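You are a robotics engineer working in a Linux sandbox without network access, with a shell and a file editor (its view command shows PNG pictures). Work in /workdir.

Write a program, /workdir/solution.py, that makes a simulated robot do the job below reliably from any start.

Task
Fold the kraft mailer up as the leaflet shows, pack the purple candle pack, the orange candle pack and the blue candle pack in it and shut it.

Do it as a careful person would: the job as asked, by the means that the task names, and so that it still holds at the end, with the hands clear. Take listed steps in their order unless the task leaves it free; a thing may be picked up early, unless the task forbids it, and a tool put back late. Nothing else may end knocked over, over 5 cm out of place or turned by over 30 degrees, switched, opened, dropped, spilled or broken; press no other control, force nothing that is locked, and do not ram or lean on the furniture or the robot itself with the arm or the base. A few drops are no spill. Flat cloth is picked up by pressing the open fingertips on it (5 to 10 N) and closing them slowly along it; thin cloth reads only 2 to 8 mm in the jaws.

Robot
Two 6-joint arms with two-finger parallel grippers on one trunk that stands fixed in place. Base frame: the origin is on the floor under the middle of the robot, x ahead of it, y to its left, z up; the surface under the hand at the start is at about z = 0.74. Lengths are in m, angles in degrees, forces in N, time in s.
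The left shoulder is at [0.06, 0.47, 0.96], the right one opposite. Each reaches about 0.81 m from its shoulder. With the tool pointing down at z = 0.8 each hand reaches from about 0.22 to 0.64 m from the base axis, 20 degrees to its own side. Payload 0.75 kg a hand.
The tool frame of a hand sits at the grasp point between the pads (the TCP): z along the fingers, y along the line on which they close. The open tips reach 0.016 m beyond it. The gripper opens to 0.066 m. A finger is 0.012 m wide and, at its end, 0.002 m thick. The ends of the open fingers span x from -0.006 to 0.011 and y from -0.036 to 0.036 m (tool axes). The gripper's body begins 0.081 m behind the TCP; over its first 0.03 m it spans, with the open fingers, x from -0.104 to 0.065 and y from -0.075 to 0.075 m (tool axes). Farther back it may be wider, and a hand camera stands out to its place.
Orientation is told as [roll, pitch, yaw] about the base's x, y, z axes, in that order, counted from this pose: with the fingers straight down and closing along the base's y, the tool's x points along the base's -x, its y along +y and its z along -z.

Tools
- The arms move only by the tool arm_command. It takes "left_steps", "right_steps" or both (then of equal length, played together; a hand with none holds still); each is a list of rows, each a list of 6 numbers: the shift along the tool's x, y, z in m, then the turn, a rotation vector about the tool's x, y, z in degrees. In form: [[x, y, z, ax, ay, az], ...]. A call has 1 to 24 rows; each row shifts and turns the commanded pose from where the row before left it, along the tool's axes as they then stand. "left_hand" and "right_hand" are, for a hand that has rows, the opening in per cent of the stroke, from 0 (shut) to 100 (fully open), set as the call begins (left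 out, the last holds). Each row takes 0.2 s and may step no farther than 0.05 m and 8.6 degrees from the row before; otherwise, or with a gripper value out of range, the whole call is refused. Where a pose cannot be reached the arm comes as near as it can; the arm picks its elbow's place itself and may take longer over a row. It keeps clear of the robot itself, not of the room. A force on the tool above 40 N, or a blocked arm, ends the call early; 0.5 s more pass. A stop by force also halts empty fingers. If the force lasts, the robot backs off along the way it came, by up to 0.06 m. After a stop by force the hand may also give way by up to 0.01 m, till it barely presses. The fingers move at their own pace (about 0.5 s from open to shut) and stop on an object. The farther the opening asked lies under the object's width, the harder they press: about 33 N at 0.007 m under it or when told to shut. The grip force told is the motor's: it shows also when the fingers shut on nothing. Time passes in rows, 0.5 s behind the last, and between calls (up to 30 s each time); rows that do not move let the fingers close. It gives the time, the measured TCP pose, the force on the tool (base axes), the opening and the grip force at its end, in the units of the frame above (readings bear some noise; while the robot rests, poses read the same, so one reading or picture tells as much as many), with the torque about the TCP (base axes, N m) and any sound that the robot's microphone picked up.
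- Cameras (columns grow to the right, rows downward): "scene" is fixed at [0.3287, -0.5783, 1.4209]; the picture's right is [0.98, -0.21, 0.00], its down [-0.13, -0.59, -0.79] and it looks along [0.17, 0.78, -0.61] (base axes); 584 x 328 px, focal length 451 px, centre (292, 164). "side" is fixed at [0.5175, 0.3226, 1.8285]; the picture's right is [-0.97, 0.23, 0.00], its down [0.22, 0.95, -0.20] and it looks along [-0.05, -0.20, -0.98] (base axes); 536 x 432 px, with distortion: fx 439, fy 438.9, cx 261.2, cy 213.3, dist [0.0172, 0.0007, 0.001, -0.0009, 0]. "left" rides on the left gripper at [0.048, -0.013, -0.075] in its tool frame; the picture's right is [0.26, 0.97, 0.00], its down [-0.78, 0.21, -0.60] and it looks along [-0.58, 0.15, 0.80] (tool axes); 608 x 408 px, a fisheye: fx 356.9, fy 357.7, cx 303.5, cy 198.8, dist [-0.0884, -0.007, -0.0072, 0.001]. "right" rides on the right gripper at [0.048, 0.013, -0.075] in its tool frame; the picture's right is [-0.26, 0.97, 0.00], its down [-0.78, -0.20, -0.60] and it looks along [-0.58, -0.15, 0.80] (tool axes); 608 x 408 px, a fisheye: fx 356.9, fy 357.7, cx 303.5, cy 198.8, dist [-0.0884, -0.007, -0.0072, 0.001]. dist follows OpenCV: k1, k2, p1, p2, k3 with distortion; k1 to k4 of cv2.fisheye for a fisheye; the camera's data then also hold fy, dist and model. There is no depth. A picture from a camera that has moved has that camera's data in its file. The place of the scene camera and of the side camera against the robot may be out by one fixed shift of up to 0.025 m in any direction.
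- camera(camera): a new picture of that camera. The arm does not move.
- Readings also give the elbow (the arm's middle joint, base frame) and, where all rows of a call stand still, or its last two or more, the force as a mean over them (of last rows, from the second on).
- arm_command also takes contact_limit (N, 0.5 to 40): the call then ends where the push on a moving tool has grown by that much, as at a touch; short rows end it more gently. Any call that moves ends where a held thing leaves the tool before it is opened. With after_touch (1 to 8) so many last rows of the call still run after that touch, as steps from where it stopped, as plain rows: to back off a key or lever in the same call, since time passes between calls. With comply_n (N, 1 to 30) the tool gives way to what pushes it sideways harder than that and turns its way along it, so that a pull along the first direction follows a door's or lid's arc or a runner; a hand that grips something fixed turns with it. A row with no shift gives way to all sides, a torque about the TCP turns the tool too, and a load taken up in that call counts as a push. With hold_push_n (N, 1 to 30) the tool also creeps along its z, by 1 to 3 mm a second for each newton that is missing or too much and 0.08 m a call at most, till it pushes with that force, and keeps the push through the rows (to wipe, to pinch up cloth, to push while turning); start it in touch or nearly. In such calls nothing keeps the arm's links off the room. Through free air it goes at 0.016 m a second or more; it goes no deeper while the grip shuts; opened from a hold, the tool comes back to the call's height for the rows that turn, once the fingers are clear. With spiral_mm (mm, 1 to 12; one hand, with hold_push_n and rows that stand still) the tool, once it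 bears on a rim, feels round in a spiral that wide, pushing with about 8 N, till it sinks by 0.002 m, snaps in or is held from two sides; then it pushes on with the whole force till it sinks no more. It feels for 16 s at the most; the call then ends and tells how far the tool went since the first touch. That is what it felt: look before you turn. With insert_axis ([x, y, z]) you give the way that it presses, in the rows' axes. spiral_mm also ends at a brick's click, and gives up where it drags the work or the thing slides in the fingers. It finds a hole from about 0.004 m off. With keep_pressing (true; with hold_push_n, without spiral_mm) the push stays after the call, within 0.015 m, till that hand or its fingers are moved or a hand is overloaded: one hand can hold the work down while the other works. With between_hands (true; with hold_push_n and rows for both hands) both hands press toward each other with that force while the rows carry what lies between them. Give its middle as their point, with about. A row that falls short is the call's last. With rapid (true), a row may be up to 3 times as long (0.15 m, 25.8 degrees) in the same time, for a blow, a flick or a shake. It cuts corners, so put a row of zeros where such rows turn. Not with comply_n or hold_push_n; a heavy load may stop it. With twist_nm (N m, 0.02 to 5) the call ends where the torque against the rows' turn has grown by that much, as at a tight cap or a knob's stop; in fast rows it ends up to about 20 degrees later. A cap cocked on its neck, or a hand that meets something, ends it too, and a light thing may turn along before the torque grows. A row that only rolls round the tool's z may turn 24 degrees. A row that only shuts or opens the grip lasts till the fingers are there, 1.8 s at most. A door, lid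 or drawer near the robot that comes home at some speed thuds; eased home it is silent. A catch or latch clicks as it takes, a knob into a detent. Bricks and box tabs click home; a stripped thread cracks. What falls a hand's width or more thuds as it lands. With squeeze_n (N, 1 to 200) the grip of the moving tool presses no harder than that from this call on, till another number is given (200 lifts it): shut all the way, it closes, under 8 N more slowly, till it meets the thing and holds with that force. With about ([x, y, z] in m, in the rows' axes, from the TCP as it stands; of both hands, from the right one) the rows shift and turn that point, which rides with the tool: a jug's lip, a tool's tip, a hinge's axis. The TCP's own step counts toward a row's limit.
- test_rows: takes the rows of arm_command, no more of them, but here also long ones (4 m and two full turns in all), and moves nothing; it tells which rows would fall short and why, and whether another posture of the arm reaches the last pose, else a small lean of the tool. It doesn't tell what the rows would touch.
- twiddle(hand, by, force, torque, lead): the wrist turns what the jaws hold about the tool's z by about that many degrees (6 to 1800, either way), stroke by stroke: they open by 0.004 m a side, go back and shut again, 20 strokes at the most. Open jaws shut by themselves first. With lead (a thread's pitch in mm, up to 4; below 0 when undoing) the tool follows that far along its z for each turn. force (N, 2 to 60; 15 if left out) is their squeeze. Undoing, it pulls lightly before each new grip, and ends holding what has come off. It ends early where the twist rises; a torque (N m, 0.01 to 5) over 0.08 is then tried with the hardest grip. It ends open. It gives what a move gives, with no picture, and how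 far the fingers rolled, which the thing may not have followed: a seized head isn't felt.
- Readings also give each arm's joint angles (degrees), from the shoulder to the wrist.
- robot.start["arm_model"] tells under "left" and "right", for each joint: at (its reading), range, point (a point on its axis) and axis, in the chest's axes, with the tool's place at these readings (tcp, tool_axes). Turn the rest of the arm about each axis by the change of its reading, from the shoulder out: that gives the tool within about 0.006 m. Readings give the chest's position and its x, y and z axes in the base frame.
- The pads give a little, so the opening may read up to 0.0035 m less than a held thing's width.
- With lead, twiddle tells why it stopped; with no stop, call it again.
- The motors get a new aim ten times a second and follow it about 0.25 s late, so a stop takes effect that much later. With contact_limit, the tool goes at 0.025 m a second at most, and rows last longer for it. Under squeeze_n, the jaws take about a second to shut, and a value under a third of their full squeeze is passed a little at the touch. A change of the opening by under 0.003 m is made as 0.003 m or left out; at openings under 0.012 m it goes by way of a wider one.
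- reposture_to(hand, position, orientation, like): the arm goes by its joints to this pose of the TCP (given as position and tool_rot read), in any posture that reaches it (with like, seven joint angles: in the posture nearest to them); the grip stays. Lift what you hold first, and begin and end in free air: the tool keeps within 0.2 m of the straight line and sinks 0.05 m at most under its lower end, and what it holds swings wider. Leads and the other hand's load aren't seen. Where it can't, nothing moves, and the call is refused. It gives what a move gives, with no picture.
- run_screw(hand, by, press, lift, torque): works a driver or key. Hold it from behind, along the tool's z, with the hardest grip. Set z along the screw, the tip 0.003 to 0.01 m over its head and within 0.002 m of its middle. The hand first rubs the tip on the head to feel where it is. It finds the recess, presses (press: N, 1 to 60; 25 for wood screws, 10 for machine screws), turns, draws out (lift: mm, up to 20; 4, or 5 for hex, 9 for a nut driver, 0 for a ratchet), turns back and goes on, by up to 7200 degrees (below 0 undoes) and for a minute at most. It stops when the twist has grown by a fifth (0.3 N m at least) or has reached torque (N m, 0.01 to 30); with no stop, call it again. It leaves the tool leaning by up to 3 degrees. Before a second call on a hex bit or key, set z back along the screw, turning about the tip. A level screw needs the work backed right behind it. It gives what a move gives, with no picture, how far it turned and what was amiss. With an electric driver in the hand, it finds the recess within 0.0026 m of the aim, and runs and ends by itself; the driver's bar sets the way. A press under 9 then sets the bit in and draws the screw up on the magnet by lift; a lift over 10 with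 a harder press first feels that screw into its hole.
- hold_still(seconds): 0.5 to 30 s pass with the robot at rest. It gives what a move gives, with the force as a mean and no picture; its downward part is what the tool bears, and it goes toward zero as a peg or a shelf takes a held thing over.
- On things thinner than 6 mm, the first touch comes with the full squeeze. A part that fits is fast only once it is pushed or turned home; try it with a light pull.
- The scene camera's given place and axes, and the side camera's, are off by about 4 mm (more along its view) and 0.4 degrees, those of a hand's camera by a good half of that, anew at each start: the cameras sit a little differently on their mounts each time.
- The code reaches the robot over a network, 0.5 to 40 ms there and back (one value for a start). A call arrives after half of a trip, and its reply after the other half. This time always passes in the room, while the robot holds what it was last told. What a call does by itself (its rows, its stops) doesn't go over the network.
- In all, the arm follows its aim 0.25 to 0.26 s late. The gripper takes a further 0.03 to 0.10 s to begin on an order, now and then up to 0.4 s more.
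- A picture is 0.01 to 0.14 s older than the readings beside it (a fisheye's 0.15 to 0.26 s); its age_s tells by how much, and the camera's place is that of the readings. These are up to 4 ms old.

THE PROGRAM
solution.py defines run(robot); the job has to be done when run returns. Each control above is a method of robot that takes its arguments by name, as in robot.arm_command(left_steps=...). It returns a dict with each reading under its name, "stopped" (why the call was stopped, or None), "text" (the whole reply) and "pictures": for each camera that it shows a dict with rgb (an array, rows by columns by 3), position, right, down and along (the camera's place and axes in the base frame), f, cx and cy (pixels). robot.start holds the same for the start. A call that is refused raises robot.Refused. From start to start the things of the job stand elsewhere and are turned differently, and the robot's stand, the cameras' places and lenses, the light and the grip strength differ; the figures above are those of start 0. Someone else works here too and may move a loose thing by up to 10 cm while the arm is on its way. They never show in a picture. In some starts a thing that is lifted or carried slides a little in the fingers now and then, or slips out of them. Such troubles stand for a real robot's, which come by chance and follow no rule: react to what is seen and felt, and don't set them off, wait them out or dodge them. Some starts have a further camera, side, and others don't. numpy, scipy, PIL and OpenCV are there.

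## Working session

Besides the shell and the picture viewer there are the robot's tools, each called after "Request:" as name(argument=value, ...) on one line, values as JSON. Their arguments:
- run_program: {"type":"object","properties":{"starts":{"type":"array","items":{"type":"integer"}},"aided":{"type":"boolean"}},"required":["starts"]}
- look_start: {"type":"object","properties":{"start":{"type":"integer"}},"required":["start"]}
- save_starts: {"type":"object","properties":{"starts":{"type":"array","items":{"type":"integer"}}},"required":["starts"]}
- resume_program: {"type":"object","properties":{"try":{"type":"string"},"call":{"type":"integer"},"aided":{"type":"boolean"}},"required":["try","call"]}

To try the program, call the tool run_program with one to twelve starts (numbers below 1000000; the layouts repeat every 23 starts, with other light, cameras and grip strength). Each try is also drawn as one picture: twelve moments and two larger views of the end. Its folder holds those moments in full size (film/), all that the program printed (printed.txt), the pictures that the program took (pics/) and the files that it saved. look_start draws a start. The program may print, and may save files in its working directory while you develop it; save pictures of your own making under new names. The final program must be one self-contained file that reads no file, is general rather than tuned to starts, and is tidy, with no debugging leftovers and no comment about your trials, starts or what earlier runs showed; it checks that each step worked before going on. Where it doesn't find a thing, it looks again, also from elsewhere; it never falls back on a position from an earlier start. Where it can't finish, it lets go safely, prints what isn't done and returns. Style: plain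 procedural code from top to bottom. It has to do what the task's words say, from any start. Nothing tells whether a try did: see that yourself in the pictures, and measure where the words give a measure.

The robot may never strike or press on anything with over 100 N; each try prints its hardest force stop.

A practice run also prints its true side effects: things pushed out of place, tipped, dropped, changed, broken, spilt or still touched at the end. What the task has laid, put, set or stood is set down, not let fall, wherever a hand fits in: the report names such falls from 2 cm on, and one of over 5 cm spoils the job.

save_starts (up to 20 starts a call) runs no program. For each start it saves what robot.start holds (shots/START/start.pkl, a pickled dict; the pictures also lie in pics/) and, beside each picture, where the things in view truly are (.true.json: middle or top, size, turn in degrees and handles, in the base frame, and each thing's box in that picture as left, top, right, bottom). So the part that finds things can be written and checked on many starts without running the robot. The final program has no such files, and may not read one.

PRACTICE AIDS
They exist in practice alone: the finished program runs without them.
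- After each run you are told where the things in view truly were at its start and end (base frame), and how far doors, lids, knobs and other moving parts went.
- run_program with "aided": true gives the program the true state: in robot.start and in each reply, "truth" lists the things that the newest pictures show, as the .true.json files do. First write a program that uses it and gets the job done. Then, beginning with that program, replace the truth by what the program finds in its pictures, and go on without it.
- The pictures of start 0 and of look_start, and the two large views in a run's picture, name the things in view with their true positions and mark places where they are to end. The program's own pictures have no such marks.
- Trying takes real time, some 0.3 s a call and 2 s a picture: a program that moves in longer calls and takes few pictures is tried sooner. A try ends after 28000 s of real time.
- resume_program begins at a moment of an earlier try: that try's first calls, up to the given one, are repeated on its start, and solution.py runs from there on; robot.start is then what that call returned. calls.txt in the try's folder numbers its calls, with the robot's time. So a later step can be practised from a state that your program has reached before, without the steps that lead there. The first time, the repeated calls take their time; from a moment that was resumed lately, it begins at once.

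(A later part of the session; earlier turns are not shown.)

```bash
cd /workdir && cat src/a_geom.py dev/dbg.py dev/e32.py dev/mk.sh dev/o.sh
```

```text
"""Folds a kraft mailer, packs three candle packs in it and shuts it.

Lengths are in mm and angles in degrees unless a name says otherwise.  A pose is a 4 x 4 matrix.
A hand's pose is that of the point between its fingertips, with the tool's axes.
"""
from itertools import groupby, product
from types import SimpleNamespace

import cv2
import numpy as np
from scipy import ndimage
from scipy.optimize import least_squares
from scipy.spatial import cKDTree
from scipy.spatial.transform import Rotation

TABLE = 740.0
HANDS = ("left", "right")
X, Y, Z = np.eye(3)
FAR = np.array([[5000.0, 0, 0]])


class Trouble(Exception):
    """A step cannot be done, or did not work."""


# ---------------------------------------------------------------- geometry

def sin(angle):
    return np.sin(np.radians(angle))


def cos(angle):
    return np.cos(np.radians(angle))


def unit(vector):
    vector = np.asarray(vector, float)
    return vector / np.linalg.norm(vector, axis=-1, keepdims=True)


def wrap(angle):
    return (angle + 180) % 360 - 180


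def frame(place=(0, 0, 0), axes=np.eye(3)):
    pose = np.eye(4)
    pose[:3, :3] = axes
    pose[:3, 3] = place
    return pose


def shift(x=0, y=0, z=0):
    return frame((x, y, z))


def spin(axis, angle):
    """Matrix of a turn about a unit axis."""
    k = np.array([[0, -axis[2], axis[1]], [axis[2], 0, -axis[0]], [-axis[1], axis[0], 0]])
    return np.eye(3) + sin(angle) * k + (1 - cos(angle)) * k @ k


def turn(axis, angle, through=(0, 0, 0)):
    axes = spin(axis, angle)
    return frame(through - axes @ through, axes)


def invert(pose):
    return frame(-pose[:3, :3].T @ pose[:3, 3], pose[:3, :3].T)


def apply(pose, points):
    return np.asarray(points, float) @ pose[:3, :3].T + pose[:3, 3]


def on_table(x, y, yaw):
    return frame((x, y, TABLE), spin(Z, yaw))


def yaw_of(pose):
    return np.degrees(np.arctan2(pose[1, 0], pose[0, 0]))


def rotation_between(a, b):
    return Rotation.from_matrix(a[:3, :3].T @ b[:3, :3]).as_rotvec(degrees=True)


def blend(a, b, share):
    axes = a[:3, :3] @ Rotation.from_rotvec(share * rotation_between(a, b), degrees=True).as_matrix()
    return frame(a[:3, 3] + share * (b[:3, 3] - a[:3, 3]), axes)


def steps_between(a, b, length, angle):
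    return max(np.linalg.norm(b[:3, 3] - a[:3, 3]) / length, np.linalg.norm(rotation_between(a, b)) / angle)


def aim(tip, along, across):
    """A hand's pose: fingertips at tip, pointing along, closing as nearly as can be across."""
    along = unit(along)
    across = unit(across - along * np.dot(across, along))
    return frame(tip, np.column_stack([np.cross(across, along), across, along]))


def leaning(tilt, toward):
    """The direction of fingers whose hand leans by tilt toward the given azimuth."""
    return np.array([-sin(tilt) * cos(toward), -sin(tilt) * sin(toward), -cos(tilt)])


# ---------------------------------------------------------------- the arms

SHOULDER = {"left": np.array([60.0, 470, 960]), "right": np.array([60.0, -470, 960])}
JOINT_SIGN = {"left": np.array([-1, 1, 1, -1, 1, -1]), "right": np.ones(6)}
JOINT_RANGE = np.array([[-175, 175], [-104, 70], [18, 178], [-175, 175], [-105, 126], [-175, 175]])
UPPER_ARM = np.array([59.5, 0, 300])
FOREARM = 300.0
TIP = np.array([2.0, 0, 18])  # from the tool's grasp point
HAND_LENGTH = np.array([0, 0, 200.0]) + TIP
DOWN = np.diag([-1.0, 1, -1])
OPEN = 66.0


def arm_links(hand, q):
    """The hand's pose, and a point on and the direction of each joint's axis."""
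    r1 = spin(Z, q[0])
    r2 = r1 @ spin(Y, q[1])
    r3 = r2 @ spin(Y, q[2])
    r4 = r3 @ spin(Z, q[3])
    r5 = r4 @ spin(Y, q[4])
    r6 = r5 @ spin(Z, q[5])
    elbow = SHOULDER[hand] + r2 @ UPPER_ARM
    wrist = elbow + FOREARM * r3[:, 2]
    points = np.array([SHOULDER[hand], SHOULDER[hand], elbow, wrist, wrist, wrist])
    axes = np.array([r1[:, 2], r2[:, 1], r3[:, 1], r4[:, 2], r5[:, 1], r6[:, 2]])
    return frame(wrist + r6 @ HAND_LENGTH, r6), points, axes


def forward(hand, q):
    return arm_links(hand, q)[0]


def postures(hand, pose):
    """The two sets of joint angles, one for each way to bend the wrist, that give a pose."""
    wrist = apply(pose, -HAND_LENGTH) - SHOULDER[hand]
    upper = np.linalg.norm(UPPER_ARM)
    kink = np.arctan2(UPPER_ARM[0], UPPER_ARM[2])
    c = (wrist @ wrist - upper ** 2 - FOREARM ** 2) / (2 * upper * FOREARM)
    if abs(c) > 1:
        return []
    bend = np.arccos(c)
    pitch = np.arctan2(np.hypot(*wrist[:2]), wrist[2]) - np.arctan2(FOREARM * np.sin(bend), upper + FOREARM * c)
    arm = np.degrees([np.arctan2(wrist[1], wrist[0]), pitch - kink, bend + kink])
    w = (spin(Z, arm[0]) @ spin(Y, arm[1] + arm[2])).T @ pose[:3, :3]
    return [np.r_[arm, np.degrees([np.arctan2(s * w[1, 2], s * w[0, 2]), s * np.arccos(np.clip(w[2, 2], -1, 1)),
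                                   np.arctan2(s * w[2, 1], -s * w[2, 0])])] for s in (1, -1)]


def nearest_posture(hand, pose, near):
    found = [near + wrap(q - near) for q in postures(hand, pose)]
    return min(found, key=lambda q: np.abs(q - near).sum()) if found else None


def joint_room(q):
    """How far a posture is from the joints' stops and from a straight wrist."""
    return min((q - JOINT_RANGE[:, 0]).min(), (JOINT_RANGE[:, 1] - q).min(), 2 * (abs(q[4]) - 5))


def hand_blocks():
    """The hand as boxes (lowest corner, highest corner), and the finger that each moves with."""
    blocks = [((-24, -76, -120), (18, 76, -90), 0), ((-37, -45, -153), (23, 45, -118), 0),
              ((-108, -23, -158), (-57, 23, -106), 0), ((-62, -25, -158), (-22, 25, -122), 0),
              ((15, -28, -118), (64, 28, -88), 0), ((-27, -35, -243), (23, 35, -153), 0)]
    for finger in (1, -1):
        for back in range(10, 100, 10):
            flare = min(68, back - 3)
            near, far = sorted([finger * 0.09 * (back - 10), finger * (2 + 0.37 * flare)])
            blocks.append(((-5 - 0.42 * flare, near, -back), (5 + 0.28 * flare, far, 10 - back), finger))
    return [np.array(column, float) for column in zip(*blocks)]


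BLOCK_LOW, BLOCK_HIGH, BLOCK_FINGER = hand_blocks()
CORNERS = np.array([[i, j, k] for i in (0, 1) for j in (0, 1) for k in (0, 1)])


def blocks_at(gap, skip):
    """The hand's boxes at an opening, without the last skip mm of the fingers."""
    keep = BLOCK_HIGH[:, 2] <= -skip
    offset = np.outer(BLOCK_FINGER * gap / 2, Y)
    return (BLOCK_LOW + offset)[keep], (BLOCK_HIGH + offset)[keep]


def hand_clearance(pose, gap, points, skip=0):
    """The least distance from the hand to some points; below 0 where they are inside it."""
    low, high = blocks_at(gap, skip)
    local = apply(invert(pose), points)[:, None]
    outside = np.maximum(low - local, local - high)
    return (np.linalg.norm(np.maximum(outside, 0), axis=2) + np.minimum(outside.max(2), 0)).min()


def hand_corners(pose, gap, skip=0):
    low, high = blocks_at(gap, skip)
    return apply(pose, (low[:, None] + CORNERS * (high - low)[:, None]).reshape(-1, 3))


def arm_points(hand, q, gap):
    """Points on the hand and the forearm."""
    pose, joints, axes = arm_links(hand, q)
    ring = [side * 33 * axes[4] + up * 24 * np.cross(axes[3], axes[4]) for side in (-1, 1) for up in (-1, 1)]
    forearm = [joints[3] - back * axes[3] + offset for back in range(0, 300, 25) for offset in ring]
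    return np.vstack([hand_corners(pose, gap), forearm])


# ---------------------------------------------------------------- the mailer
# Its frame has the origin on the table under the middle of the base, x to the right and y toward the lid.
# A panel's own frame is that of the flat blank with z = 0 in the middle of the card.

CARD = 3.0
WALL_HINGE, LID_HINGE, TUCK_HINGE = 54.0, 118.7, 225.0
EAR_HINGE, WING_HINGE = 99.8, 92.0
OUTER_HINGE, TOP_HINGE, INNER_HINGE, INNER_EDGE = 103.3, 168.3, 175.3, 239.3
SIDES = {"left": -1, "right": 1}
ENDS = {"front": -1, "back": 1}


def mirrored(half):
    return half + [(-x, y) for x, y in reversed(half)]


def mailer_panels():
    """Each panel's parent, a point on its hinge, the way that it points from there, and its outline."""
    panels = {
        "base": (None, None, None, mirrored([(OUTER_HINGE, -54), (OUTER_HINGE, 54)])),
        "front": ("base", -WALL_HINGE * Y, -Y, mirrored([(3, -108.5), (9, -113), (12, -119), (99, -119), (99, -54)])),
        "back": ("base", WALL_HINGE * Y, Y, mirrored([(99, 54), (99, LID_HINGE)])),
        "lid": ("back", LID_HINGE * Y, Y, mirrored([(WING_HINGE, LID_HINGE), (WING_HINGE, TUCK_HINGE)])),
        "tuck": ("lid", TUCK_HINGE * Y, Y, mirrored([(88, TUCK_HINGE), (88, 266), (84.5, 277), (77, 283), (70, 284.5)])),
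    }
    ear = [(EAR_HINGE, 57.3), (145.5, 57.3), (149, 61), (149, 101.5), (127, 115.7), (EAR_HINGE, 117.7)]
    wing = [(92, 121), (110, 126.5), (125, 138), (137, 151), (149, 168), (149, 199.5), (92, 220.5)]
    for side, s in SIDES.items():
        for end, e in ENDS.items():
            panels[f"{side} {end} ear"] = (end, s * EAR_HINGE * X, s * X, [(s * x, e * y) for x, y in ear])
        panels[f"{side} wing"] = ("lid", s * WING_HINGE * X, s * X, [(s * x, y) for x, y in wing])
        for name, parent, near, far, wide, narrow in (
                ("outer", "base", OUTER_HINGE, TOP_HINGE, 55.3, 55.3),
                ("top", f"{side} outer", TOP_HINGE, INNER_HINGE, 53, 52),
                ("inner", f"{side} top", INNER_HINGE, INNER_EDGE, 51.6, 48)):
            outline = [(s * near, -wide), (s * far, -narrow), (s * far, narrow), (s * near, wide)]
            panels[f"{side} {name}"] = (parent, s * near * X, s * X, outline)
    return panels


PANELS = mailer_panels()


def panel_frame(name, folds):
    """A panel's pose in the mailer's frame, given the angle of each fold that is not flat."""
    parent, hinge, outward, _ = PANELS[name]
    if parent is None:
        return shift(z=CARD / 2)
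    return panel_frame(parent, folds) @ turn(np.cross(outward, Z), folds.get(name, 0), hinge)


def panel_samples(name, spacing=6.0):
    outline = np.array(PANELS[name][3], np.float32)
    xs, ys = (np.arange(low + 2, high, spacing) for low, high in zip(outline.min(0), outline.max(0)))
    points = [(x, y) for x in xs for y in ys if cv2.pointPolygonTest(outline, (float(x), float(y)), False) > 0]
    for a, b in zip(outline, np.roll(outline, -1, 0)):
        points += list(np.linspace(a, b, int(np.linalg.norm(b - a) / spacing) + 1, endpoint=False))
    return np.column_stack([points, np.zeros(len(points))])


SAMPLES = {name: panel_samples(name) for name in PANELS}


def mailer_points(folds, without=()):
    return np.vstack([FAR] + [apply(panel_frame(name, folds), SAMPLES[name]) for name in PANELS if name not in without])
# development aids, appended to the sources
import os,pickle,time,sys,traceback
np.set_printoptions(precision=1,suppress=True,linewidth=200)
OFF={3:{'left':[-0.5,-0.1,0.1,0.2,-1.4,0.3],'right':[0.6,0.3,-0.2,-2.2,0.9,-1.1]},22:{'left':[-1.3,.8,-.5,4.5,.6,.7],'right':[1.4,.1,-.3,-2.2,-1.7,.3]},12:{'left':[-.2,-.2,.2,-1.3,-2.3,-2],'right':[-1.1,-.1,-.1,3.2,-.1,2.1]}}
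D=SimpleNamespace(n=0,log=[],out=None,t0=time.time(),pic=0,truth=None,aided=True,running=False,tilt=0,agreed=(0,0))
def P(*a):
    if D.out is None: D.out=open('out.txt','w')
    print('#%d t%.0f'%(D.n,job.reading['clock']),*a,file=D.out,flush=True)
class Counted:
    def __init__(s,r): s.r=r;s.start=r.start;s.Refused=r.Refused
    def __getattr__(s,k):
        def f(**kw):
            r=getattr(s.r,k)(**kw);D.n+=1
            if k=='camera': D.pic=D.n;D.truth=r.get('truth')
            if k!='camera':
                e=[l for l in r['text'].split('\n') if l and not l.startswith(('left','right','chest','clock','truth','stops so'))]
                if e or r['stopped']: P('  !!',k,r['stopped'],e)
            return r
        return f
def short(k): return {'left':'L','right':'R'}.get(k.split()[0],'')+''.join(w[:2] for w in k.split() if w not in SIDES)
def tname(n):
    n=n[13:].replace('outer wall','outer').replace('inner wall','inner').replace('wall top','top').replace(' wall','').replace('lid wing','wing').replace('tuck flap','tuck')
    return n
def told(truths):
    """the truth of some pictures as (box pose, folds), in the job's own (maybe mirrored) frame"""
    box,f,ax,packs=None,{},{},{}
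    for tr in truths:
        for t in tr or []:
            if t['name']=='kraft mailer': box=on_table(1000*t['centre'][0],1000*t['centre'][1],t['yaw']);D.tilt=t.get('tilt',0)
            elif t['name']=='candle pack': packs[tuple(t['centre'])]=t
            elif 'now' in t and t['name'].startswith('kraft'): f[tname(t['name'])]=t['now'];ax[tname(t['name'])]=np.array(t['axis'])
    D.packs=list(packs.values())
    if box is not None:
        lid=None
        for n,a in ax.items():
            a=box[:3,:3].T@a;s=SIDES.get(n.split()[0],0)
            if 'back ear' in n: f.setdefault('back',np.degrees(np.arctan2(-s*a[2],-s*a[1])))
            if 'front ear' in n: f.setdefault('front',np.degrees(np.arctan2(s*a[2],-s*a[1])))
            if 'wing' in n: lid=np.degrees(np.arctan2(-s*a[2],-s*a[1]))
        if lid is not None and 'back' in f: f.setdefault('lid',wrap(lid-f['back']))
    if job.box is not None and np.linalg.det(job.box)<0:
        f={(k.replace('left','@').replace('right','left').replace('@','right')):v for k,v in f.items()}
        if box is not None: box=box@np.diag([-1,1,1,1])
    return box,f
def where(b): return '(%.0f %.0f %.0f)'%(b[0,3],b[1,3],np.degrees(np.arctan2(-b[0,1],b[1,1]))) if b is not None else '(?)'
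def snap(cam,tag=''):
    if not D.aided or cam not in job.robot.start['pictures']: return
    r=job.robot.camera(camera=cam);box,f=told([r.get('truth')])
    D.log.append(dict(tag=tag,views=[dict(name=cam,call=D.pic)]))
    P('[%d]'%(len(D.log)-1),'~'+tag,where(box),'TILT%d'%D.tilt if D.tilt>1 else '',' '.join('%s=%.0f'%(short(k),f[k]) for k in PANELS if abs(f.get(k,0))>2.5 and (abs(f[k]-job.folds[k])>3.5)))
_view_of,_locate_mailer,_agreement,_solve_calibration,_find_rack=view_of,locate_mailer,agreement,solve_calibration,find_rack
def view_of(name,picture):
    v=_view_of(name,picture);v.call=D.pic;v.truth=D.truth;return v
def agreement(shape,views):
    D.agreed=_agreement(shape,views);return D.agreed
def keep(tag,views,**more):
    D.log.append(dict(tag=tag,views=[dict(name=v.name,call=v.call,picture={k:x for k,x in v.picture.items() if k!='rgb'},given=v.given,read=v.read,gaps=v.gaps,truth=v.truth) for v in views],
        off={h:arms[h].offset.copy() for h in HANDS},mounts={k:v.copy() for k,v in job.mounts.items()},box=job.box,folds=dict(job.folds),**more))
def locate_mailer(views,doubts,*a):
    keep('look',views,doubts=doubts);before=job.box;t0=time.process_time();ok=_locate_mailer(views,doubts,*a);box,f=told([v.truth for v in views]);D.log[-1].update(box2=job.box,folds2=dict(job.folds))
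    d=invert(before)@job.box;err=''
    if box is not None:
        e=job.box[:2,3]-box[:2,3]-job.gauge;err='E(%.0f %.0f %.0f)%s'%(*e,yaw_of(invert(box)@job.box),' TILT%d'%D.tilt if D.tilt>1 else '')
    P('[%d]'%(len(D.log)-1),'LOOK' if doubts else 'look','' if ok else 'FAILED',where(job.box),'d(%.0f %.0f %.0f)'%(d[0,3],d[1,3],yaw_of(d)),err,'%d %.2f'%D.agreed,
      ' '.join('%s=%.0f%s'%(short(k)+'*'*(k not in doubts),job.folds[k],'/%.0f'%f[k] if k in f else '') for k in PANELS if k in doubts or abs(f.get(k,job.folds[k])-job.folds[k])>5.5),'%.0fs'%(time.process_time()-t0) if doubts else '')
    return ok
def solve_calibration(views):
    keep('calibration',views);w=_solve_calibration(views);box,f=told([v.truth for v in views]);job.gauge=job.box[:2,3]-box[:2,3] if box is not None else np.zeros(2)
    P('[%d] calibrated'%(len(D.log)-1),len(views),'slip %.1f'%w,where(job.box),'gauge',job.gauge,*[arms[h].offset for h in HANDS]);return w
def find_rack():
    v=_find_rack();keep('rack',[v],rack=job.rack);t=[t for t in v.truth or [] if t['name']=='order rack']
    P('[%d] rack'%(len(D.log)-1),where(job.rack),t and where(on_table(1000*t[0]['centre'][0],1000*t[0]['centre'][1],t[0]['yaw'])),'%d %.2f'%D.agreed);return v
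_rack_still_there=rack_still_there
def rack_still_there():
    r=_rack_still_there();P('rack still',r,'%d %.2f'%D.agreed);return r
import builtins
def print(*a,**k):
    if 'file' not in k and D.running: P('PRINT',*a)
    builtins.print(*a,**k)
def launch(robot,side=None):
    begin(Counted(robot));D.aided='truth' in robot.start;job.gauge=np.zeros(2)
    if side is None: side=int(1e4*robot.start['pictures']['scene']['position'][0])%2
    if not side: job.mounts.pop('side',0)
    P('cameras',list(job.mounts))
def say(tag,h,finger=0):
    Mi=invert(job.box);g=gap_of(h);a=apply(Mi@pose_of(h),(0,finger*g/2,0));d=apply(Mi@goal_of(h),(0,finger*g/2,0));i=lambda v:' '.join('%.0f'%x for x in v)
    P(tag,h[0],i(a),'| err',i(a-d),'| F',i(Mi[:3,:3]@job.reading[h+'_contact_force']),'| gap %.1f'%g,'q [',i(joints(h)))
def mark(name):
    while os.path.exists('mark_%s.pkl'%name): name+='2'
    pickle.dump(dict(log=D.log),open('log.pkl','wb'))
    st=dict(n=D.n,job={k:v for k,v in vars(job).items() if k not in('robot','reading')},arms={h:vars(arms[h]) for h in HANDS},reading={k:v for k,v in job.reading.items() if k not in('pictures','truth')})
    pickle.dump(st,open('mark_%s.pkl'%name,'wb'));P('MARK',name)
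def resume(robot,path=None):
    import glob
    if path is None:
        for path in sorted(glob.glob('/workdir/runs/*/mark_*.pkl'))[::-1]:
            r=pickle.load(open(path,'rb'))['reading']
            if abs(r['clock']-robot.start['clock'])<8 and np.allclose(r['left_position']+r['right_position'],robot.start['left_position']+robot.start['right_position'],atol=4e-4): break
        else: raise Exception('no mark')
        path=path[14:]
    D.aided='truth' in robot.start;D.mark=path.split('mark_')[1][:-4]
    st=pickle.load(open('/workdir/runs/'+path,'rb'));job.robot=Counted(robot);job.reading=st['reading'];vars(job).update(st['job']);D.n=st['n']
    for h in HANDS: vars(arms[h]).update(st['arms'][h])
def fresh(robot,s):
    begin(Counted(robot))
    for h in HANDS: arms[h].offset=np.array(OFF[s][h],float);restart(h)
    tr=robot.start['truth'];m=[t for t in tr if t['name']=='kraft mailer'][0];job.box=on_table(1000*m['centre'][0],1000*m['centre'][1],m['yaw'])
    r=[t for t in tr if t['name']=='order rack']
    if r: job.obstacles=[apply(on_table(1000*r[0]['centre'][0],1000*r[0]['centre'][1],r[0]['yaw']),[(x,y,z) for x in range(-60,61,15) for y in range(-100,101,20) for z in(10,35,60,85)])]
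def guarded(f):
    D.running=True
    try: f()
    except Exception as e: P('FAILED',repr(e),' < '.join('%s:%d'%(t.name,t.lineno) for t in traceback.extract_tb(e.__traceback__)[::-1]))
    finally: pickle.dump(dict(log=D.log),open('log.pkl','wb'));P('real %.0f'%(time.time()-D.t0))

def parkboth():
    for h,y in(('left',400),('right',-300)): reposture(h,postures(h,aim((340,y,960),-Z,Y))[0])
OFF_XY={0: [0.428, 0.267], 1: [0.422, 0.154], 2: [0.355, 0.121], 3: [0.362, 0.038], 4: [0.423, 0.273], 5: [0.409, 0.261], 6: [0.365, 0.181], 7: [0.334, 0.185], 8: [0.355, 0.211], 9: [0.378, 0.242], 10: [0.437, 0.205], 11: [0.357, 0.204], 12: [0.398, 0.108], 13: [0.425, 0.197], 14: [0.46, 0.298], 15: [0.384, 0.218], 16: [0.347, 0.079], 17: [0.441, 0.218], 18: [0.335, 0.27], 19: [0.431, 0.234], 20: [0.415, 0.248], 21: [0.338, 0.256], 22: [0.385, 0.007]}

def note_option(o,a,b): P('  option',o,'card %.0f arm %.0f'%(a,b))
def start_of(robot):
    m=[t for t in robot.start['truth'] if t['name']=='kraft mailer'][0]['centre']
    s=min(OFF_XY,key=lambda k:np.hypot(OFF_XY[k][0]-m[0],OFF_XY[k][1]-m[1]))
    OFF.setdefault(s,{h:[0]*6 for h in HANDS});fresh(robot,s);P('start',s)
def rejoin(robot,s):
    r=robot.hold_still(seconds=.5);job.robot,job.reading=Counted(robot),r
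    job.box, job.folds, job.obstacles, job.pinned = None, dict.fromkeys(PANELS, 0.0), [], False
    for h,arm in arms.items():
        arm.offset,arm.push,arm.load=np.array(OFF[s][h],float),np.zeros(3),None;restart(h);reposture(h,arm.goal)
    snap('side')
def angle_of(cam,name):
    tr=job.robot.camera(camera=cam).get('truth') or []
    return {tname(t['name']):t['now'] for t in tr if 'now' in t and t['name'].startswith('kraft')}.get(name,np.nan)
def why(stages):
    out=[]
    for i,at in enumerate(stages):
        w={n:hand_clearance(at.pose,at.gap,apply(panel_frame(n,at.folds),SAMPLES[n]),30*(n in at.touch))+6*(n in at.touch) for n in PANELS}
        n=min(w,key=w.get);out.append((w[n],i,n))
    return '%.0f stage %d %s'%min(out)
def survey(hand,options,plan,least=0):
    for o in options:
        st=plan(*o);print(o,why(st),'arm %.0f'%best_posture(hand,[in_room(a.pose) for a in st],(False,))[0])
    raise Trouble('surveyed')
def variant(options):
    try: k=int(open('/workdir/dev/variant.txt').read())
    except Exception: k=0
    open('/workdir/dev/variant.txt','w').write(str(k+1));P('variant',options[k%len(options)]);return options[k%len(options)]
def arm_why(hand,poses):
    theirs=cKDTree(arm_points(other(hand),arms[other(hand)].goal,gap_of(other(hand))));out=[]
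    if not postures(hand,poses[0]): return 'far0'
    for q in postures(hand,poses[0]):
        rows=[]
        for i,p in enumerate(poses):
            path=trace(hand,q,[p],40)
            if path is None: rows.append((-999,'far',i));break
            for q in path:
                pts=arm_points(hand,q,0);j=np.minimum(q-JOINT_RANGE[:,0],JOINT_RANGE[:,1]-q)
                rows+=[(j.min(),'q%d=%.0f'%(j.argmin()+1,q[j.argmin()]),i),(2*(abs(q[4])-5),'straight',i),(np.maximum(pts[:,0]-195,pts[:,2]-835).min(),'slab',i),(min(theirs.query(pts)[0].min()-20,hand_clearance(forward(hand,q),0,theirs.data)-5),'other',i),(hand_corners(forward(hand,q),0,60)[:,2].min()-TABLE,'table',i)]
        out.append('%.0f %s@%d'%min(rows))
    return ' / '.join(out)
def survey(hand,options,plan,least=0):
    for o in options:
        st=plan(*o);print(o,why(st),'| arm',arm_why(hand,[in_room(a.pose) for a in st]))
    raise Trouble('surveyed')
def true_packs(cam='side'):
    if not D.aided: return
    tr=job.robot.camera(camera=cam).get('truth') or []
    ps=[t for t in tr if t['name']=='candle pack']
    box=told([tr])[0];box=job.box if box is None else box
    P('   packs',*['(%.0f %.0f %.0f y%.0f t%.0f)'%(*apply(invert(box),1000*np.array(t['centre'])),wrap(t['yaw']-yaw_of(box)),t['tilt']) for t in ps if t['tilt']<80 or np.hypot(*apply(invert(box),1000*np.array(t['centre']))[:2])<120])
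    return ps
class Scored(Exception): pass
def score_of(f,*a):
    global choose
    keep=choose
    def fake(hand,options,plan,least=-5):
        best=(-99,None,None,None)
        for o in options:
            st=plan(*o);room=min(8,min(clearance(s) for s in st))
            if room>best[0]:
                r,q,_=best_posture(hand,[in_room(s.pose) for s in st],(False,))
                if q is not None and min(room,r)>best[0]: best=(min(room,r),o,trace(hand,q,[in_room(s.pose) for s in st],40)[-1],hand)
        raise Scored(best)
    choose=fake;pinned=job.pinned;job.pinned=False
    try: f(*a)
    except Scored as e: return e.args[0]
    finally: choose=keep;job.pinned=pinned

def allfolds(tag,cams=('side','scene')):
    say(tag,'left')
    if not D.aided: return
    trs=[];views=[]
    for c in cams:
        if c in job.robot.start['pictures']:
            trs.append(job.robot.camera(camera=c).get('truth'));views.append(dict(name=c,call=D.pic))
    box,f=told(trs);D.log.append(dict(tag=tag,views=views))
    P('[%d]'%(len(D.log)-1),'~',where(box),'TILT%d'%D.tilt if D.tilt>1 else '',' '.join('%s=%.0f'%(short(k),f[k]) for k in ('back','front','lid','tuck','left wing','right wing') if k in f))

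def run(robot):
    launch(robot);guarded(do_job)
#!/bin/bash
# mk.sh experiment.py : sources + aids + experiment -> solution.py
cd /workdir; cat src/[a-y]_*.py dev/dbg.py $1 > solution.py; python3 -c "import solution"
#!/bin/bash
for f in /workdir/runs/$(printf %03d $((10#$1)))_start${2:-*}/out.txt; do grep -v option $f | sed -E "s/ q \[.*//; s/ +/ /g; s/ \| gap 0.0//" | cut -c1-150; done
```

```bash
cd /workdir && cat src/c_see.py; cat /tmp/t.py dev/way.py dev/off.py
```

```text
# ---------------------------------------------------------------- seeing
# A shape is a model, its pose and its folds.  It is laid over the pictures and moved till its edges lie on theirs.

def model_of(outlines, thickness):
    """Points along the edges of some panels, and a map of the panels as they lie flat."""
    points, outward, owner, chart = [], [], [], np.zeros((600, 600), np.uint8)
    for i, outline in enumerate(outlines.values()):
        outline = np.array(outline, np.float32)
        cv2.fillPoly(chart, [np.round(outline + 300).astype(np.int32)], i + 1)
        sense = np.sign(cv2.contourArea(outline, True))
        for a, b in zip(outline, np.roll(outline, -1, 0)):
            count = int(np.linalg.norm(b - a) / 5)
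            points += [(*(a + (b - a) * (k + 0.5) / count), 0) for k in range(count)]
            outward += [sense * np.cross(unit((*(b - a), 0)), Z)] * count
            owner += [i] * count
    return SimpleNamespace(names=list(outlines), thickness=thickness, chart=chart,
                           points=np.array(points), outward=np.array(outward), owner=np.array(owner))


MAILER = model_of({name: panel[3] for name, panel in PANELS.items()}, CARD)
RACK = model_of({"base": mirrored([(60, -100), (60, 100)])}, 9.5)
BROWN_STEP, LIGHT_STEP = 0.15, 0.14  # how much colour and brightness change over 2 px at a clear edge
STEADY = np.array([0.6, 0.6, 0.6, 0.12, 0.12, 0.12])  # how far a camera may lie from its calibrated pose


def dot(a, b):
    return (a * b).sum(-1)


def nudge(motion):
    return frame(motion[:3], Rotation.from_rotvec(motion[3:], degrees=True).as_matrix())


def view_of(name, picture):
    """A picture, as maps of brownness and brightness, with what the arms read when it was taken."""
    red, green, blue = np.moveaxis(cv2.GaussianBlur(picture["rgb"].astype(np.float32), (0, 0), 0.7) + 8, 2, 0)
    axes = Rotation.from_matrix(np.array([picture[key] for key in ("right", "down", "along")]).T).as_matrix()
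    given = frame(1000 * np.array(picture["position"]), axes)
    return SimpleNamespace(
        name=name, picture=picture, given=invert(pose_read(name)) @ given if name in HANDS else given, slip=np.zeros(6),
        brown=(red - blue) / (red + blue) + (red - green) / (red + green), light=np.log(red + green),
        read={hand: joints(hand) - arms[hand].offset for hand in HANDS}, gaps={hand: gap_of(hand) for hand in HANDS})


def take_views(names):
    wait(0.5)
    return [view_of(name, job.robot.camera(camera=name)["pictures"][name]) for name in names]


def camera_pose(view):
    carrier = forward(view.name, view.read[view.name] + arms[view.name].offset) if view.name in HANDS else np.eye(4)
    return carrier @ view.given @ nudge(job.mounts[view.name] + view.slip)


def project(picture, points):
    """The pixels of points in the camera's frame.  Those behind it get a place outside the picture."""
    x, y, z = np.moveaxis(points, -1, 0)
    k = picture.get("dist")
    if picture.get("model") == "fisheye":
        radius = np.hypot(x, y) + 1e-9
        angle = np.minimum(np.arctan2(radius, z), 1.25)
        scale = angle * np.polyval([*k[::-1], 1], angle ** 2) / radius
        x, y = x * scale, y * scale
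    else:
        x, y = np.clip(np.array([x, y]) / np.maximum(z, 1e-3), -2, 2)
        if k is not None:
            square = x * x + y * y
            scale = np.polyval([k[4], k[1], k[0], 1], square)
            x, y = x * scale + 2 * k[2] * x * y + k[3] * (square + 2 * x * x), y * scale + 2 * k[3] * x * y + k[2] * (square + 2 * y * y)
    return np.stack([picture["f"] * x + picture["cx"], picture.get("fy", picture["f"]) * y + picture["cy"]], -1)


def sample(image, pixels):
    """An image's values at rows of pixels; not a number outside it."""
    return cv2.remap(image, pixels.astype(np.float32), None, cv2.INTER_LINEAR, borderValue=np.nan)


def behind_robot(view, eye, points):
    """Which points an arm hides from the eye."""
    hidden = np.zeros(len(points), bool)
    for hand in HANDS:
        pose, pivots, axes = arm_links(hand, view.read[hand] + arms[hand].offset)
        low, high = blocks_at(view.gaps[hand], 0)
        margin = 0.5 if hand == view.name else 6
        solids = [(pose, low - margin, high + margin)]
        for a, b, half in ((pivots[2], pivots[3], 42), (pivots[1], pivots[2], 52), (pivots[0] - 130 * Z, pivots[0], 65)):
            solids.append((aim(a, b - a, axes[1]), -np.full((1, 3), half), np.array([[half, half, half + np.linalg.norm(b - a)]])))
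        for pose, low, high in solids:
            start = apply(invert(pose), eye)
            way = apply(invert(pose), points)[:, None] - start + 1e-9
            enter, leave = np.sort([(low - start) / way, (high - start) / way], 0)
            hidden |= ((enter.max(2) < np.minimum(leave.min(2), 1)) & (enter.max(2) > 0)).any(1)
    return hidden


def first_hit(model, frames, eye, targets):
    """The first panel on the line of sight to each target (-1 for none), and how far behind the target it lies."""
    starts = np.einsum("pij,pi->pj", frames[:, :3, :3], eye - frames[:, :3, 3])[:, None]
    ways = (targets - eye) @ frames[:, :3, :3]
    shares = -starts[..., 2] / (ways[..., 2] + 1e-9)
    cells = np.clip(starts[..., :2] + shares[..., None] * ways[..., :2] + 300.5, 0, 599).astype(int)
    hits = (model.chart[cells[..., 1], cells[..., 0]] == 1 + np.arange(len(frames))[:, None]) & (shares > 0)
    shares = np.where(hits, shares, 1e3)
    return np.where(hits.any(0), shares.argmin(0), -1), (shares.min(0) - 1) * np.linalg.norm(targets - eye, axis=1)


def edges_of(shape, eye):
    """The edge points that the eye sees, with the way out of their panel across the line of sight.
    A point is on the rim if nothing of the shape lies behind it."""
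    model = shape.model
    frames = np.array([shape.pose @ shift(z=(model.thickness - CARD) / 2) @ panel_frame(name, shape.folds) for name in model.names])
    own = frames[model.owner]
    points = own[:, :3, 3] + np.einsum("nij,nj->ni", own[:, :3, :3], model.points)
    outward, normal = np.einsum("nij,nj->ni", own[:, :3, :3], model.outward), own[:, :3, 2]
    across = np.cross(np.cross(normal, outward), unit(points - eye))
    length = np.linalg.norm(across, axis=1)
    across *= (np.where(dot(across, outward) < 0, -1, 1) / (length + 1e-9))[:, None]
    contour = points + normal * np.sign(dot(normal, across))[:, None] * model.thickness / 2
    inner, inner_depth = first_hit(model, frames, eye, points - 2 * across)
    outer, outer_depth = first_hit(model, frames, eye, contour + across * (2 + np.linalg.norm(points - eye, axis=1) / 400)[:, None])
    rim = outer < 0
    alike = (np.abs(dot(frames[outer, :3, 2], normal)) > 0.85) & (outer_depth < 25)
    seen = ((inner == model.owner) | (inner_depth > -4)) & (rim | ((outer_depth > -8) & ~alike)) & (length > 0.35)
    return SimpleNamespace(points=np.where(rim[:, None], contour, points)[seen], across=across[seen], rim=rim[seen], owner=model.owner[seen],
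                           flat=np.einsum("nji,nj->ni", own[:, :3, :3], np.where(rim[:, None], contour, points) - own[:, :3, 3])[seen],
                           tangent=np.cross(normal, outward)[seen])


def before_rack(eye, points):
    """Which points have the rack, which is brown too, behind them."""
    behind = eye + (points - eye) * ((TABLE + 15 - eye[2]) / np.minimum(points[:, 2] - eye[2], -1))[:, None]
    return (np.abs(apply(invert(job.rack), behind)[:, :2]) < (70, 110)).all(1)


def match_edges(shape, view, reach):
    """Looks up to reach mm to both sides of each edge point for the edge in the picture."""
    camera = camera_pose(view)
    edges = edges_of(shape, camera[:3, 3])
    if shape.model is MAILER and job.rack is not None:
        edges.rim &= ~before_rack(camera[:3, 3], edges.points)
    at, along, out = (project(view.picture, apply(invert(camera), edges.points + way)) for way in (0, edges.tangent, edges.across))
    normal = unit((along - at)[:, ::-1] * (1, -1) + 1e-9)
    scale = dot(out - at, normal)
    normal, scale = normal * np.sign(scale)[:, None], np.abs(scale)
    shares = np.linspace(-1, 1, 11 + 2 * int(reach))
    offsets = np.maximum(2, reach * scale)[:, None] * shares
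    inside, outside = (at[:, None] + (offsets + step)[..., None] * normal[:, None] for step in (-1, 1))
    strength = np.where(edges.rim[:, None], (sample(view.brown, inside) - sample(view.brown, outside)) / BROWN_STEP,
                        np.abs(sample(view.light, inside) - sample(view.light, outside)) / LIGHT_STEP)
    usable = ~np.isnan(strength).any(1) & ~behind_robot(view, camera[:3, 3], edges.points + edges.across * min(reach, 4))
    strength, rows = np.nan_to_num(strength), np.arange(len(at))
    peaks = np.zeros_like(strength)
    peaks[:, 1:-1] = strength[:, 1:-1] * (strength[:, 1:-1] >= np.maximum(strength[:, 2:], strength[:, :-2]))
    best = np.argmax(np.tanh(1.5 * peaks) * (1 - 0.5 * shares ** 2), 1).clip(1, len(shares) - 2)
    before, top, after = (strength[rows, best + step] for step in (-1, 0, 1))
    offset = offsets[rows, best] + (offsets[:, 1] - offsets[:, 0]) * np.clip((after - before) / (4 * top - 2 * after - 2 * before + 1e-9), -0.5, 0.5)
    found = dict(vars(edges), normal=normal, line=dot(at, normal) + offset, miss=offset / (scale + 1e-9),
                 clear=np.clip(2.5 * peaks[rows, best] - 0.6, 0, 1), noise=np.hypot(0.6, scale * np.where(edges.rim, 0.8, 2)), scale=scale)
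    view.edges = SimpleNamespace(**{key: values[usable] for key, values in found.items()})


def carried_by(fold):
    return [name for name in PANELS if name == fold or (PANELS[name][0] == fold)] + [
        name for child in PANELS if PANELS[child][0] == fold for name in carried_by(child)]


def edge_equations(shape, view, index):
    """How far (px) the matched edges lie from the shape's, and how that changes with each unknown."""
    edges, camera, model = view.edges, camera_pose(view), shape.model
    frames = np.array([shift(z=(model.thickness - CARD) / 2) @ panel_frame(name, shape.folds) for name in model.names])
    local = frames[edges.owner, :3, 3] + np.einsum("nij,nj->ni", frames[edges.owner, :3, :3], edges.flat)
    points = apply(shape.pose, local)
    seen = apply(invert(camera), points)
    at = dot(project(view.picture, seen), edges.normal)
    in_camera = np.column_stack([dot(project(view.picture, seen + 0.1 * axis), edges.normal) - at for axis in (X, Y, Z)]) / 0.1
    in_room = in_camera @ camera[:3, :3].T
    in_shape = in_room @ shape.pose[:3, :3]
    slopes = {"pose": np.column_stack([in_shape[:, :2], np.radians(np.cross(local, in_shape)[:, 2])])}
    slopes["slip", index] = slopes["mount", view.name] = -np.hstack([in_camera, np.radians(np.cross(seen, in_camera))])
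    for name, pose in zip(model.names[1:], frames[1:]):
        hinge, axis = apply(pose, PANELS[name][1]), pose[:3, :3] @ np.cross(PANELS[name][2], Z)
        carried = np.isin(edges.owner, [model.names.index(panel) for panel in carried_by(name)])
        slopes[name] = np.radians(np.cross(local - hinge, in_shape) @ axis * carried)[:, None]
    if view.name in HANDS:
        _, pivots, axes = arm_links(view.name, view.read[view.name] + arms[view.name].offset)
        slopes["arm", view.name] = -np.radians(dot(np.cross(points[:, None] - pivots, in_room[:, None]), axes))
    return edges.line - at, slopes


def improve(shape, views, spread, moved, tolerance):
    """One step of a robust least-squares fit.  Spread tells how far each unknown may be off, and moved how far it has gone.
    Returns how well each is known."""
    sizes = np.cumsum([0] + [len(values) for values in spread.values()])
    weight = np.concatenate(list(spread.values())) ** -2.0
    misses, rows, noise, width, clear = [], [], [], [], []
    for index, view in enumerate(views):
        miss, slopes = edge_equations(shape, view, index)
        misses.append(miss)
        rows.append(np.hstack([slopes.get(key, np.zeros((len(miss), len(values)))) for key, values in spread.items()]))
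        noise.append(view.edges.noise)
        width.append(np.maximum(view.edges.noise, tolerance * view.edges.scale))
        clear.append(view.edges.clear * np.where(view.edges.rim, 1, 0.4))
    misses, rows, noise, width, clear = map(np.concatenate, (misses, rows, noise, width, clear))
    gone = np.concatenate([moved.setdefault(key, np.zeros(len(values))) for key, values in spread.items()])
    step = np.zeros(len(gone))
    for softening in (4, 3, 2, 1.5, 1, 1):
        weighted = rows.T * clear / (2 * width) ** 2 / (1 + ((misses - rows @ step) / width / softening) ** 2) ** 2
        normal_matrix = weighted @ rows + np.diag(weight)
        step = np.linalg.solve(normal_matrix, weighted @ misses - weight * gone)
    for key, part in zip(spread, np.split(step, sizes[1:-1])):
        moved[key] += part
        if key == "pose":
            shape.pose = shape.pose @ frame((*part[:2], 0), spin(Z, part[2]))
        elif key in PANELS:
            shape.folds[key] += part[0]
        elif key[0] == "slip":
            views[key[1]].slip += part
        elif key[0] == "mount":
            job.mounts[key[1]] += part
        else:
            arms[key[1]].offset += part
    return dict(zip(spread, np.split(np.sqrt(np.diag(np.linalg.inv(normal_matrix))), sizes[1:-1])))


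def fit(shape, views, spread, reaches, slip=STEADY):
    """Moves the unknowns till the edges agree, looking less far for them each time."""
    spread = {key: np.atleast_1d(values).astype(float) for key, values in spread.items()}
    spread.update({("slip", index): slip for index in range(len(views))})
    moved = {("slip", index): view.slip.copy() for index, view in enumerate(views)}
    for reach in reaches:
        for view in views:
            match_edges(shape, view, reach)
        doubt = improve(shape, views, spread, moved, reach / 4)
    return doubt


def agreement(shape, views):
    """How many points of the shape's rim the pictures bear out, and their share of those in view."""
    borne = []
    for view in views:
        match_edges(shape, view, 2.5)
        borne += list(view.edges.clear[view.edges.rim] > 0.3)
    return sum(borne), sum(borne) / max(1, len(borne))


def search(shape, views, span, turns, stride, eye=None):
    """Tries the shape all over a square and at some turns, and leaves it where it is brown and its surroundings are not."""
    steps = np.arange(-span, span + 1, stride)
    shifts = np.array(list(product(steps, steps, (0,))), np.float32)
    middle = apply(shape.pose, mailer_points(shape.folds)[1:].mean(0) * (shape.model is MAILER)) * (1, 1, 0)
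    scores = np.zeros((len(turns), len(shifts)))
    for view in views:
        camera = camera_pose(view)
        edges = edges_of(shape, camera[:3, 3] if eye is None else eye)
        some = np.flatnonzero(edges.rim)[::max(1, edges.rim.sum() // 70)]
        probes = np.vstack([edges.points[some] + side * stride * edges.across[some] for side in (-1, 1)])
        for score, angle in zip(scores, turns if len(some) else ()):
            seen = apply(invert(camera) @ turn(Z, angle, middle), probes) + (shifts @ camera[:3, :3])[:, None]
            inside, outside = np.split(sample(view.brown, project(view.picture, seen.astype(np.float32))), 2, axis=1)
            score += np.nan_to_num(np.clip(inside - outside, -0.2, 0.2)).sum(1)
    angle, place = np.unravel_index(scores.argmax(), scores.shape)
    shape.pose = frame(shifts[place]) @ turn(Z, turns[angle], middle) @ shape.pose


def support(shape, views):
    """Edges of the shape that the pictures show count for it, and those that they don't count against it."""
    total = 0
    for view in views:
        match_edges(shape, view, 3)
        edges = view.edges
        total += ((edges.clear - 0.5) * np.where(edges.rim, 1, 0.5)).sum() * min(1, np.median(np.r_[edges.scale, 1]))
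    return total


def scan(shape, views, fold, low, high):
    """Tries a fold at the angles that it may have, and leaves it at the likeliest."""
    expected, scores = shape.folds[fold], {}
    for angle in (expected, *np.arange(low, high + 1, 5.0)):
        shape.folds[fold] = angle
        if mailer_points(shape.folds)[:, 2].min() > -4:
            scores[angle] = support(shape, views) - 3 * abs(angle - expected) / (high - low)
    shape.folds[fold] = max(scores, key=scores.get, default=expected)
import sys;sys.path.insert(0,'/workdir/dev');import off;from off import *
src=open('/workdir/dev/dry.py').read();s=int(sys.argv[2])
exec(src[src.index('class Dry'):src.index('def calibrate')])
state(int(sys.argv[1]),s,'tuck');job.robot=Dry(s);off.still_there=lambda:True;D.aided=False;off.say=lambda *a:0
for e in sys.argv[3:]: exec(e)
close_lid(0)
import sys;sys.path.insert(0,'/workdir/dev');import off;from off import *
src=open('/workdir/dev/dry.py').read();s=int(sys.argv[2])
exec(src[src.index('class Dry'):src.index('def calibrate')])
state(int(sys.argv[1]),s,'tuck');job.robot=Dry(s);off.note_option=lambda *a:0
_drive,_rep=drive,reposture
def show(tag,hand,q):
    pose=forward(hand,q);b=invert(job.box)@pose
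    w={n:hand_clearance(b,OPEN,apply(panel_frame(n,job.folds),SAMPLES[n])) for n in PANELS};n=min(w,key=w.get)
    print(tag,hand,'tip',b[:3,3].round(),'z',b[:3,2].round(1),'q',q.round(),'%s %.0f'%(n,w[n]),'room %.0f'%room_around(hand,q,OPEN,surroundings()))
def drv(hand,path,*a,**k):
    for q in path[::2]: show('d',hand,q)
    _drive(hand,path,*a,**k)
def rep(hand,q,*a):
    if np.abs(q-arms[hand].goal).max()>1:
        for p in np.linspace(arms[hand].goal,q,12): show('R',hand,p)
    _rep(hand,q,*a)
off.drive,off.reposture=drv,rep
def stop(): raise SystemExit
off.still_there=stop
close_lid(0)
"""offline access to the sources"""
import sys,os,glob,pickle,time;sys.path.insert(0,'/workdir/dev')
_src=''.join(open(f).read() for f in sorted(glob.glob('/workdir/src/[a-y]_*.py')))+open('/workdir/dev/dbg.py').read()
exec(compile(_src,'sources','exec'))
from cam import load,truth
from vis import montage
def start(s):
    st=load(s);begin(SimpleNamespace(start=st));return st
def true_box(s):
    t=truth(s)['kraft mailer'];return on_table(1000*t['centre'][0],1000*t['centre'][1],t['yaw'])
def diff(a,b):
    d=invert(b)@a;return np.r_[d[:2,3],yaw_of(d)]
def drawn(shape,view,reach=3,zoom=1):
    match_edges(shape,view,reach);e=view.edges;im=view.picture['rgb'].copy()
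    uv=project(view.picture,apply(invert(camera_pose(view)),e.points))
    if view.name not in HANDS and len(uv):
        c=np.clip(uv.mean(0)-(101,68),0,(im.shape[1]-203,im.shape[0]-136)).astype(int);im=cv2.resize(im[c[1]:c[1]+136,c[0]:c[0]+203],None,fx=3,fy=3,interpolation=cv2.INTER_CUBIC);uv=(uv-c)*3+1
    for u,r,c in zip(uv,e.rim,e.clear):
        cv2.circle(im,tuple((u*8).astype(int).tolist()),10,((0,0,255) if r else (0,255,255)) if c>.3 else ((255,0,0) if r else (255,0,255)),-1,cv2.LINE_AA,3)
    return im
def rundir(no,s=None): return sorted(glob.glob('/workdir/runs/%03d_start%s'%(no,'*' if s is None else s))+glob.glob('/workdir/runs/%03d_*'%no)*(s is None))[0]
def state(no,s,name):
    st=pickle.load(open(rundir(no,s)+'/mark_%s.pkl'%name,'rb'));job.reading=st['reading'];vars(job).update(st['job'])
    for h in HANDS: vars(arms[h]).update(st['arms'][h])
    D.out=sys.stdout
def logged(no,s,i):
    """the views of a log entry, with the job's state of that time"""
    d=rundir(no,s);e=pickle.load(open(d+'/log.pkl','rb'))['log'][i]
    calls=[int(l.split()[0]) for l in open(d+'/calls.txt') if l.strip().endswith('camera')]
    files=sorted((f for f in glob.glob(d+'/pics/*.png') if not os.path.basename(f).startswith('000')),key=lambda f:int(os.path.basename(f).split('_')[0]))
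    at=dict(zip(calls[::-1],files[::-1]));views=[]
    for v in e['views']:
        rgb=cv2.imread(at[v['call']])[...,::-1].copy()
        if 'picture' not in v: views.append(SimpleNamespace(name=v['name'],picture=dict(rgb=rgb)));continue
        red,green,blue=np.moveaxis(cv2.GaussianBlur(rgb.astype(np.float32),(0,0),0.7)+8,2,0)
        views.append(SimpleNamespace(**{**v,'picture':dict(v['picture'],rgb=rgb)},slip=np.zeros(6),brown=(red-blue)/(red+blue)+(red-green)/(red+green),light=np.log(red+green)))
    if 'off' in e:
        job.mounts=e['mounts'];job.box=e['box'];job.folds=dict(e['folds'])
        for h in HANDS: arms[h].offset=e['off'][h]
    return views,e
def true_rack(s):
    import json
    for f in sorted(glob.glob('/workdir/shots/%d/pics/*.true.json'%s)):
        j=json.load(open(f));L=j if isinstance(j,list) else [v for v in j.values() if isinstance(v,list)][0]
        for t in L:
            if isinstance(t,dict) and t.get('name')=='order rack': return on_table(1000*t['centre'][0],1000*t['centre'][1],t['yaw'])
    ps=[t for f in glob.glob('/workdir/shots/%d/pics/*.true.json'%s) for v in json.load(open(f)).values() if isinstance(v,list) for t in v if isinstance(t,dict) and t.get('name')=='candle pack']
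    c=np.unique([t['centre'] for t in ps],axis=0) if ps else np.array([[.4,-.3,0]])
    return on_table(*1000*c.mean(0)[:2],ps[0]['yaw'] if ps else 0)
```

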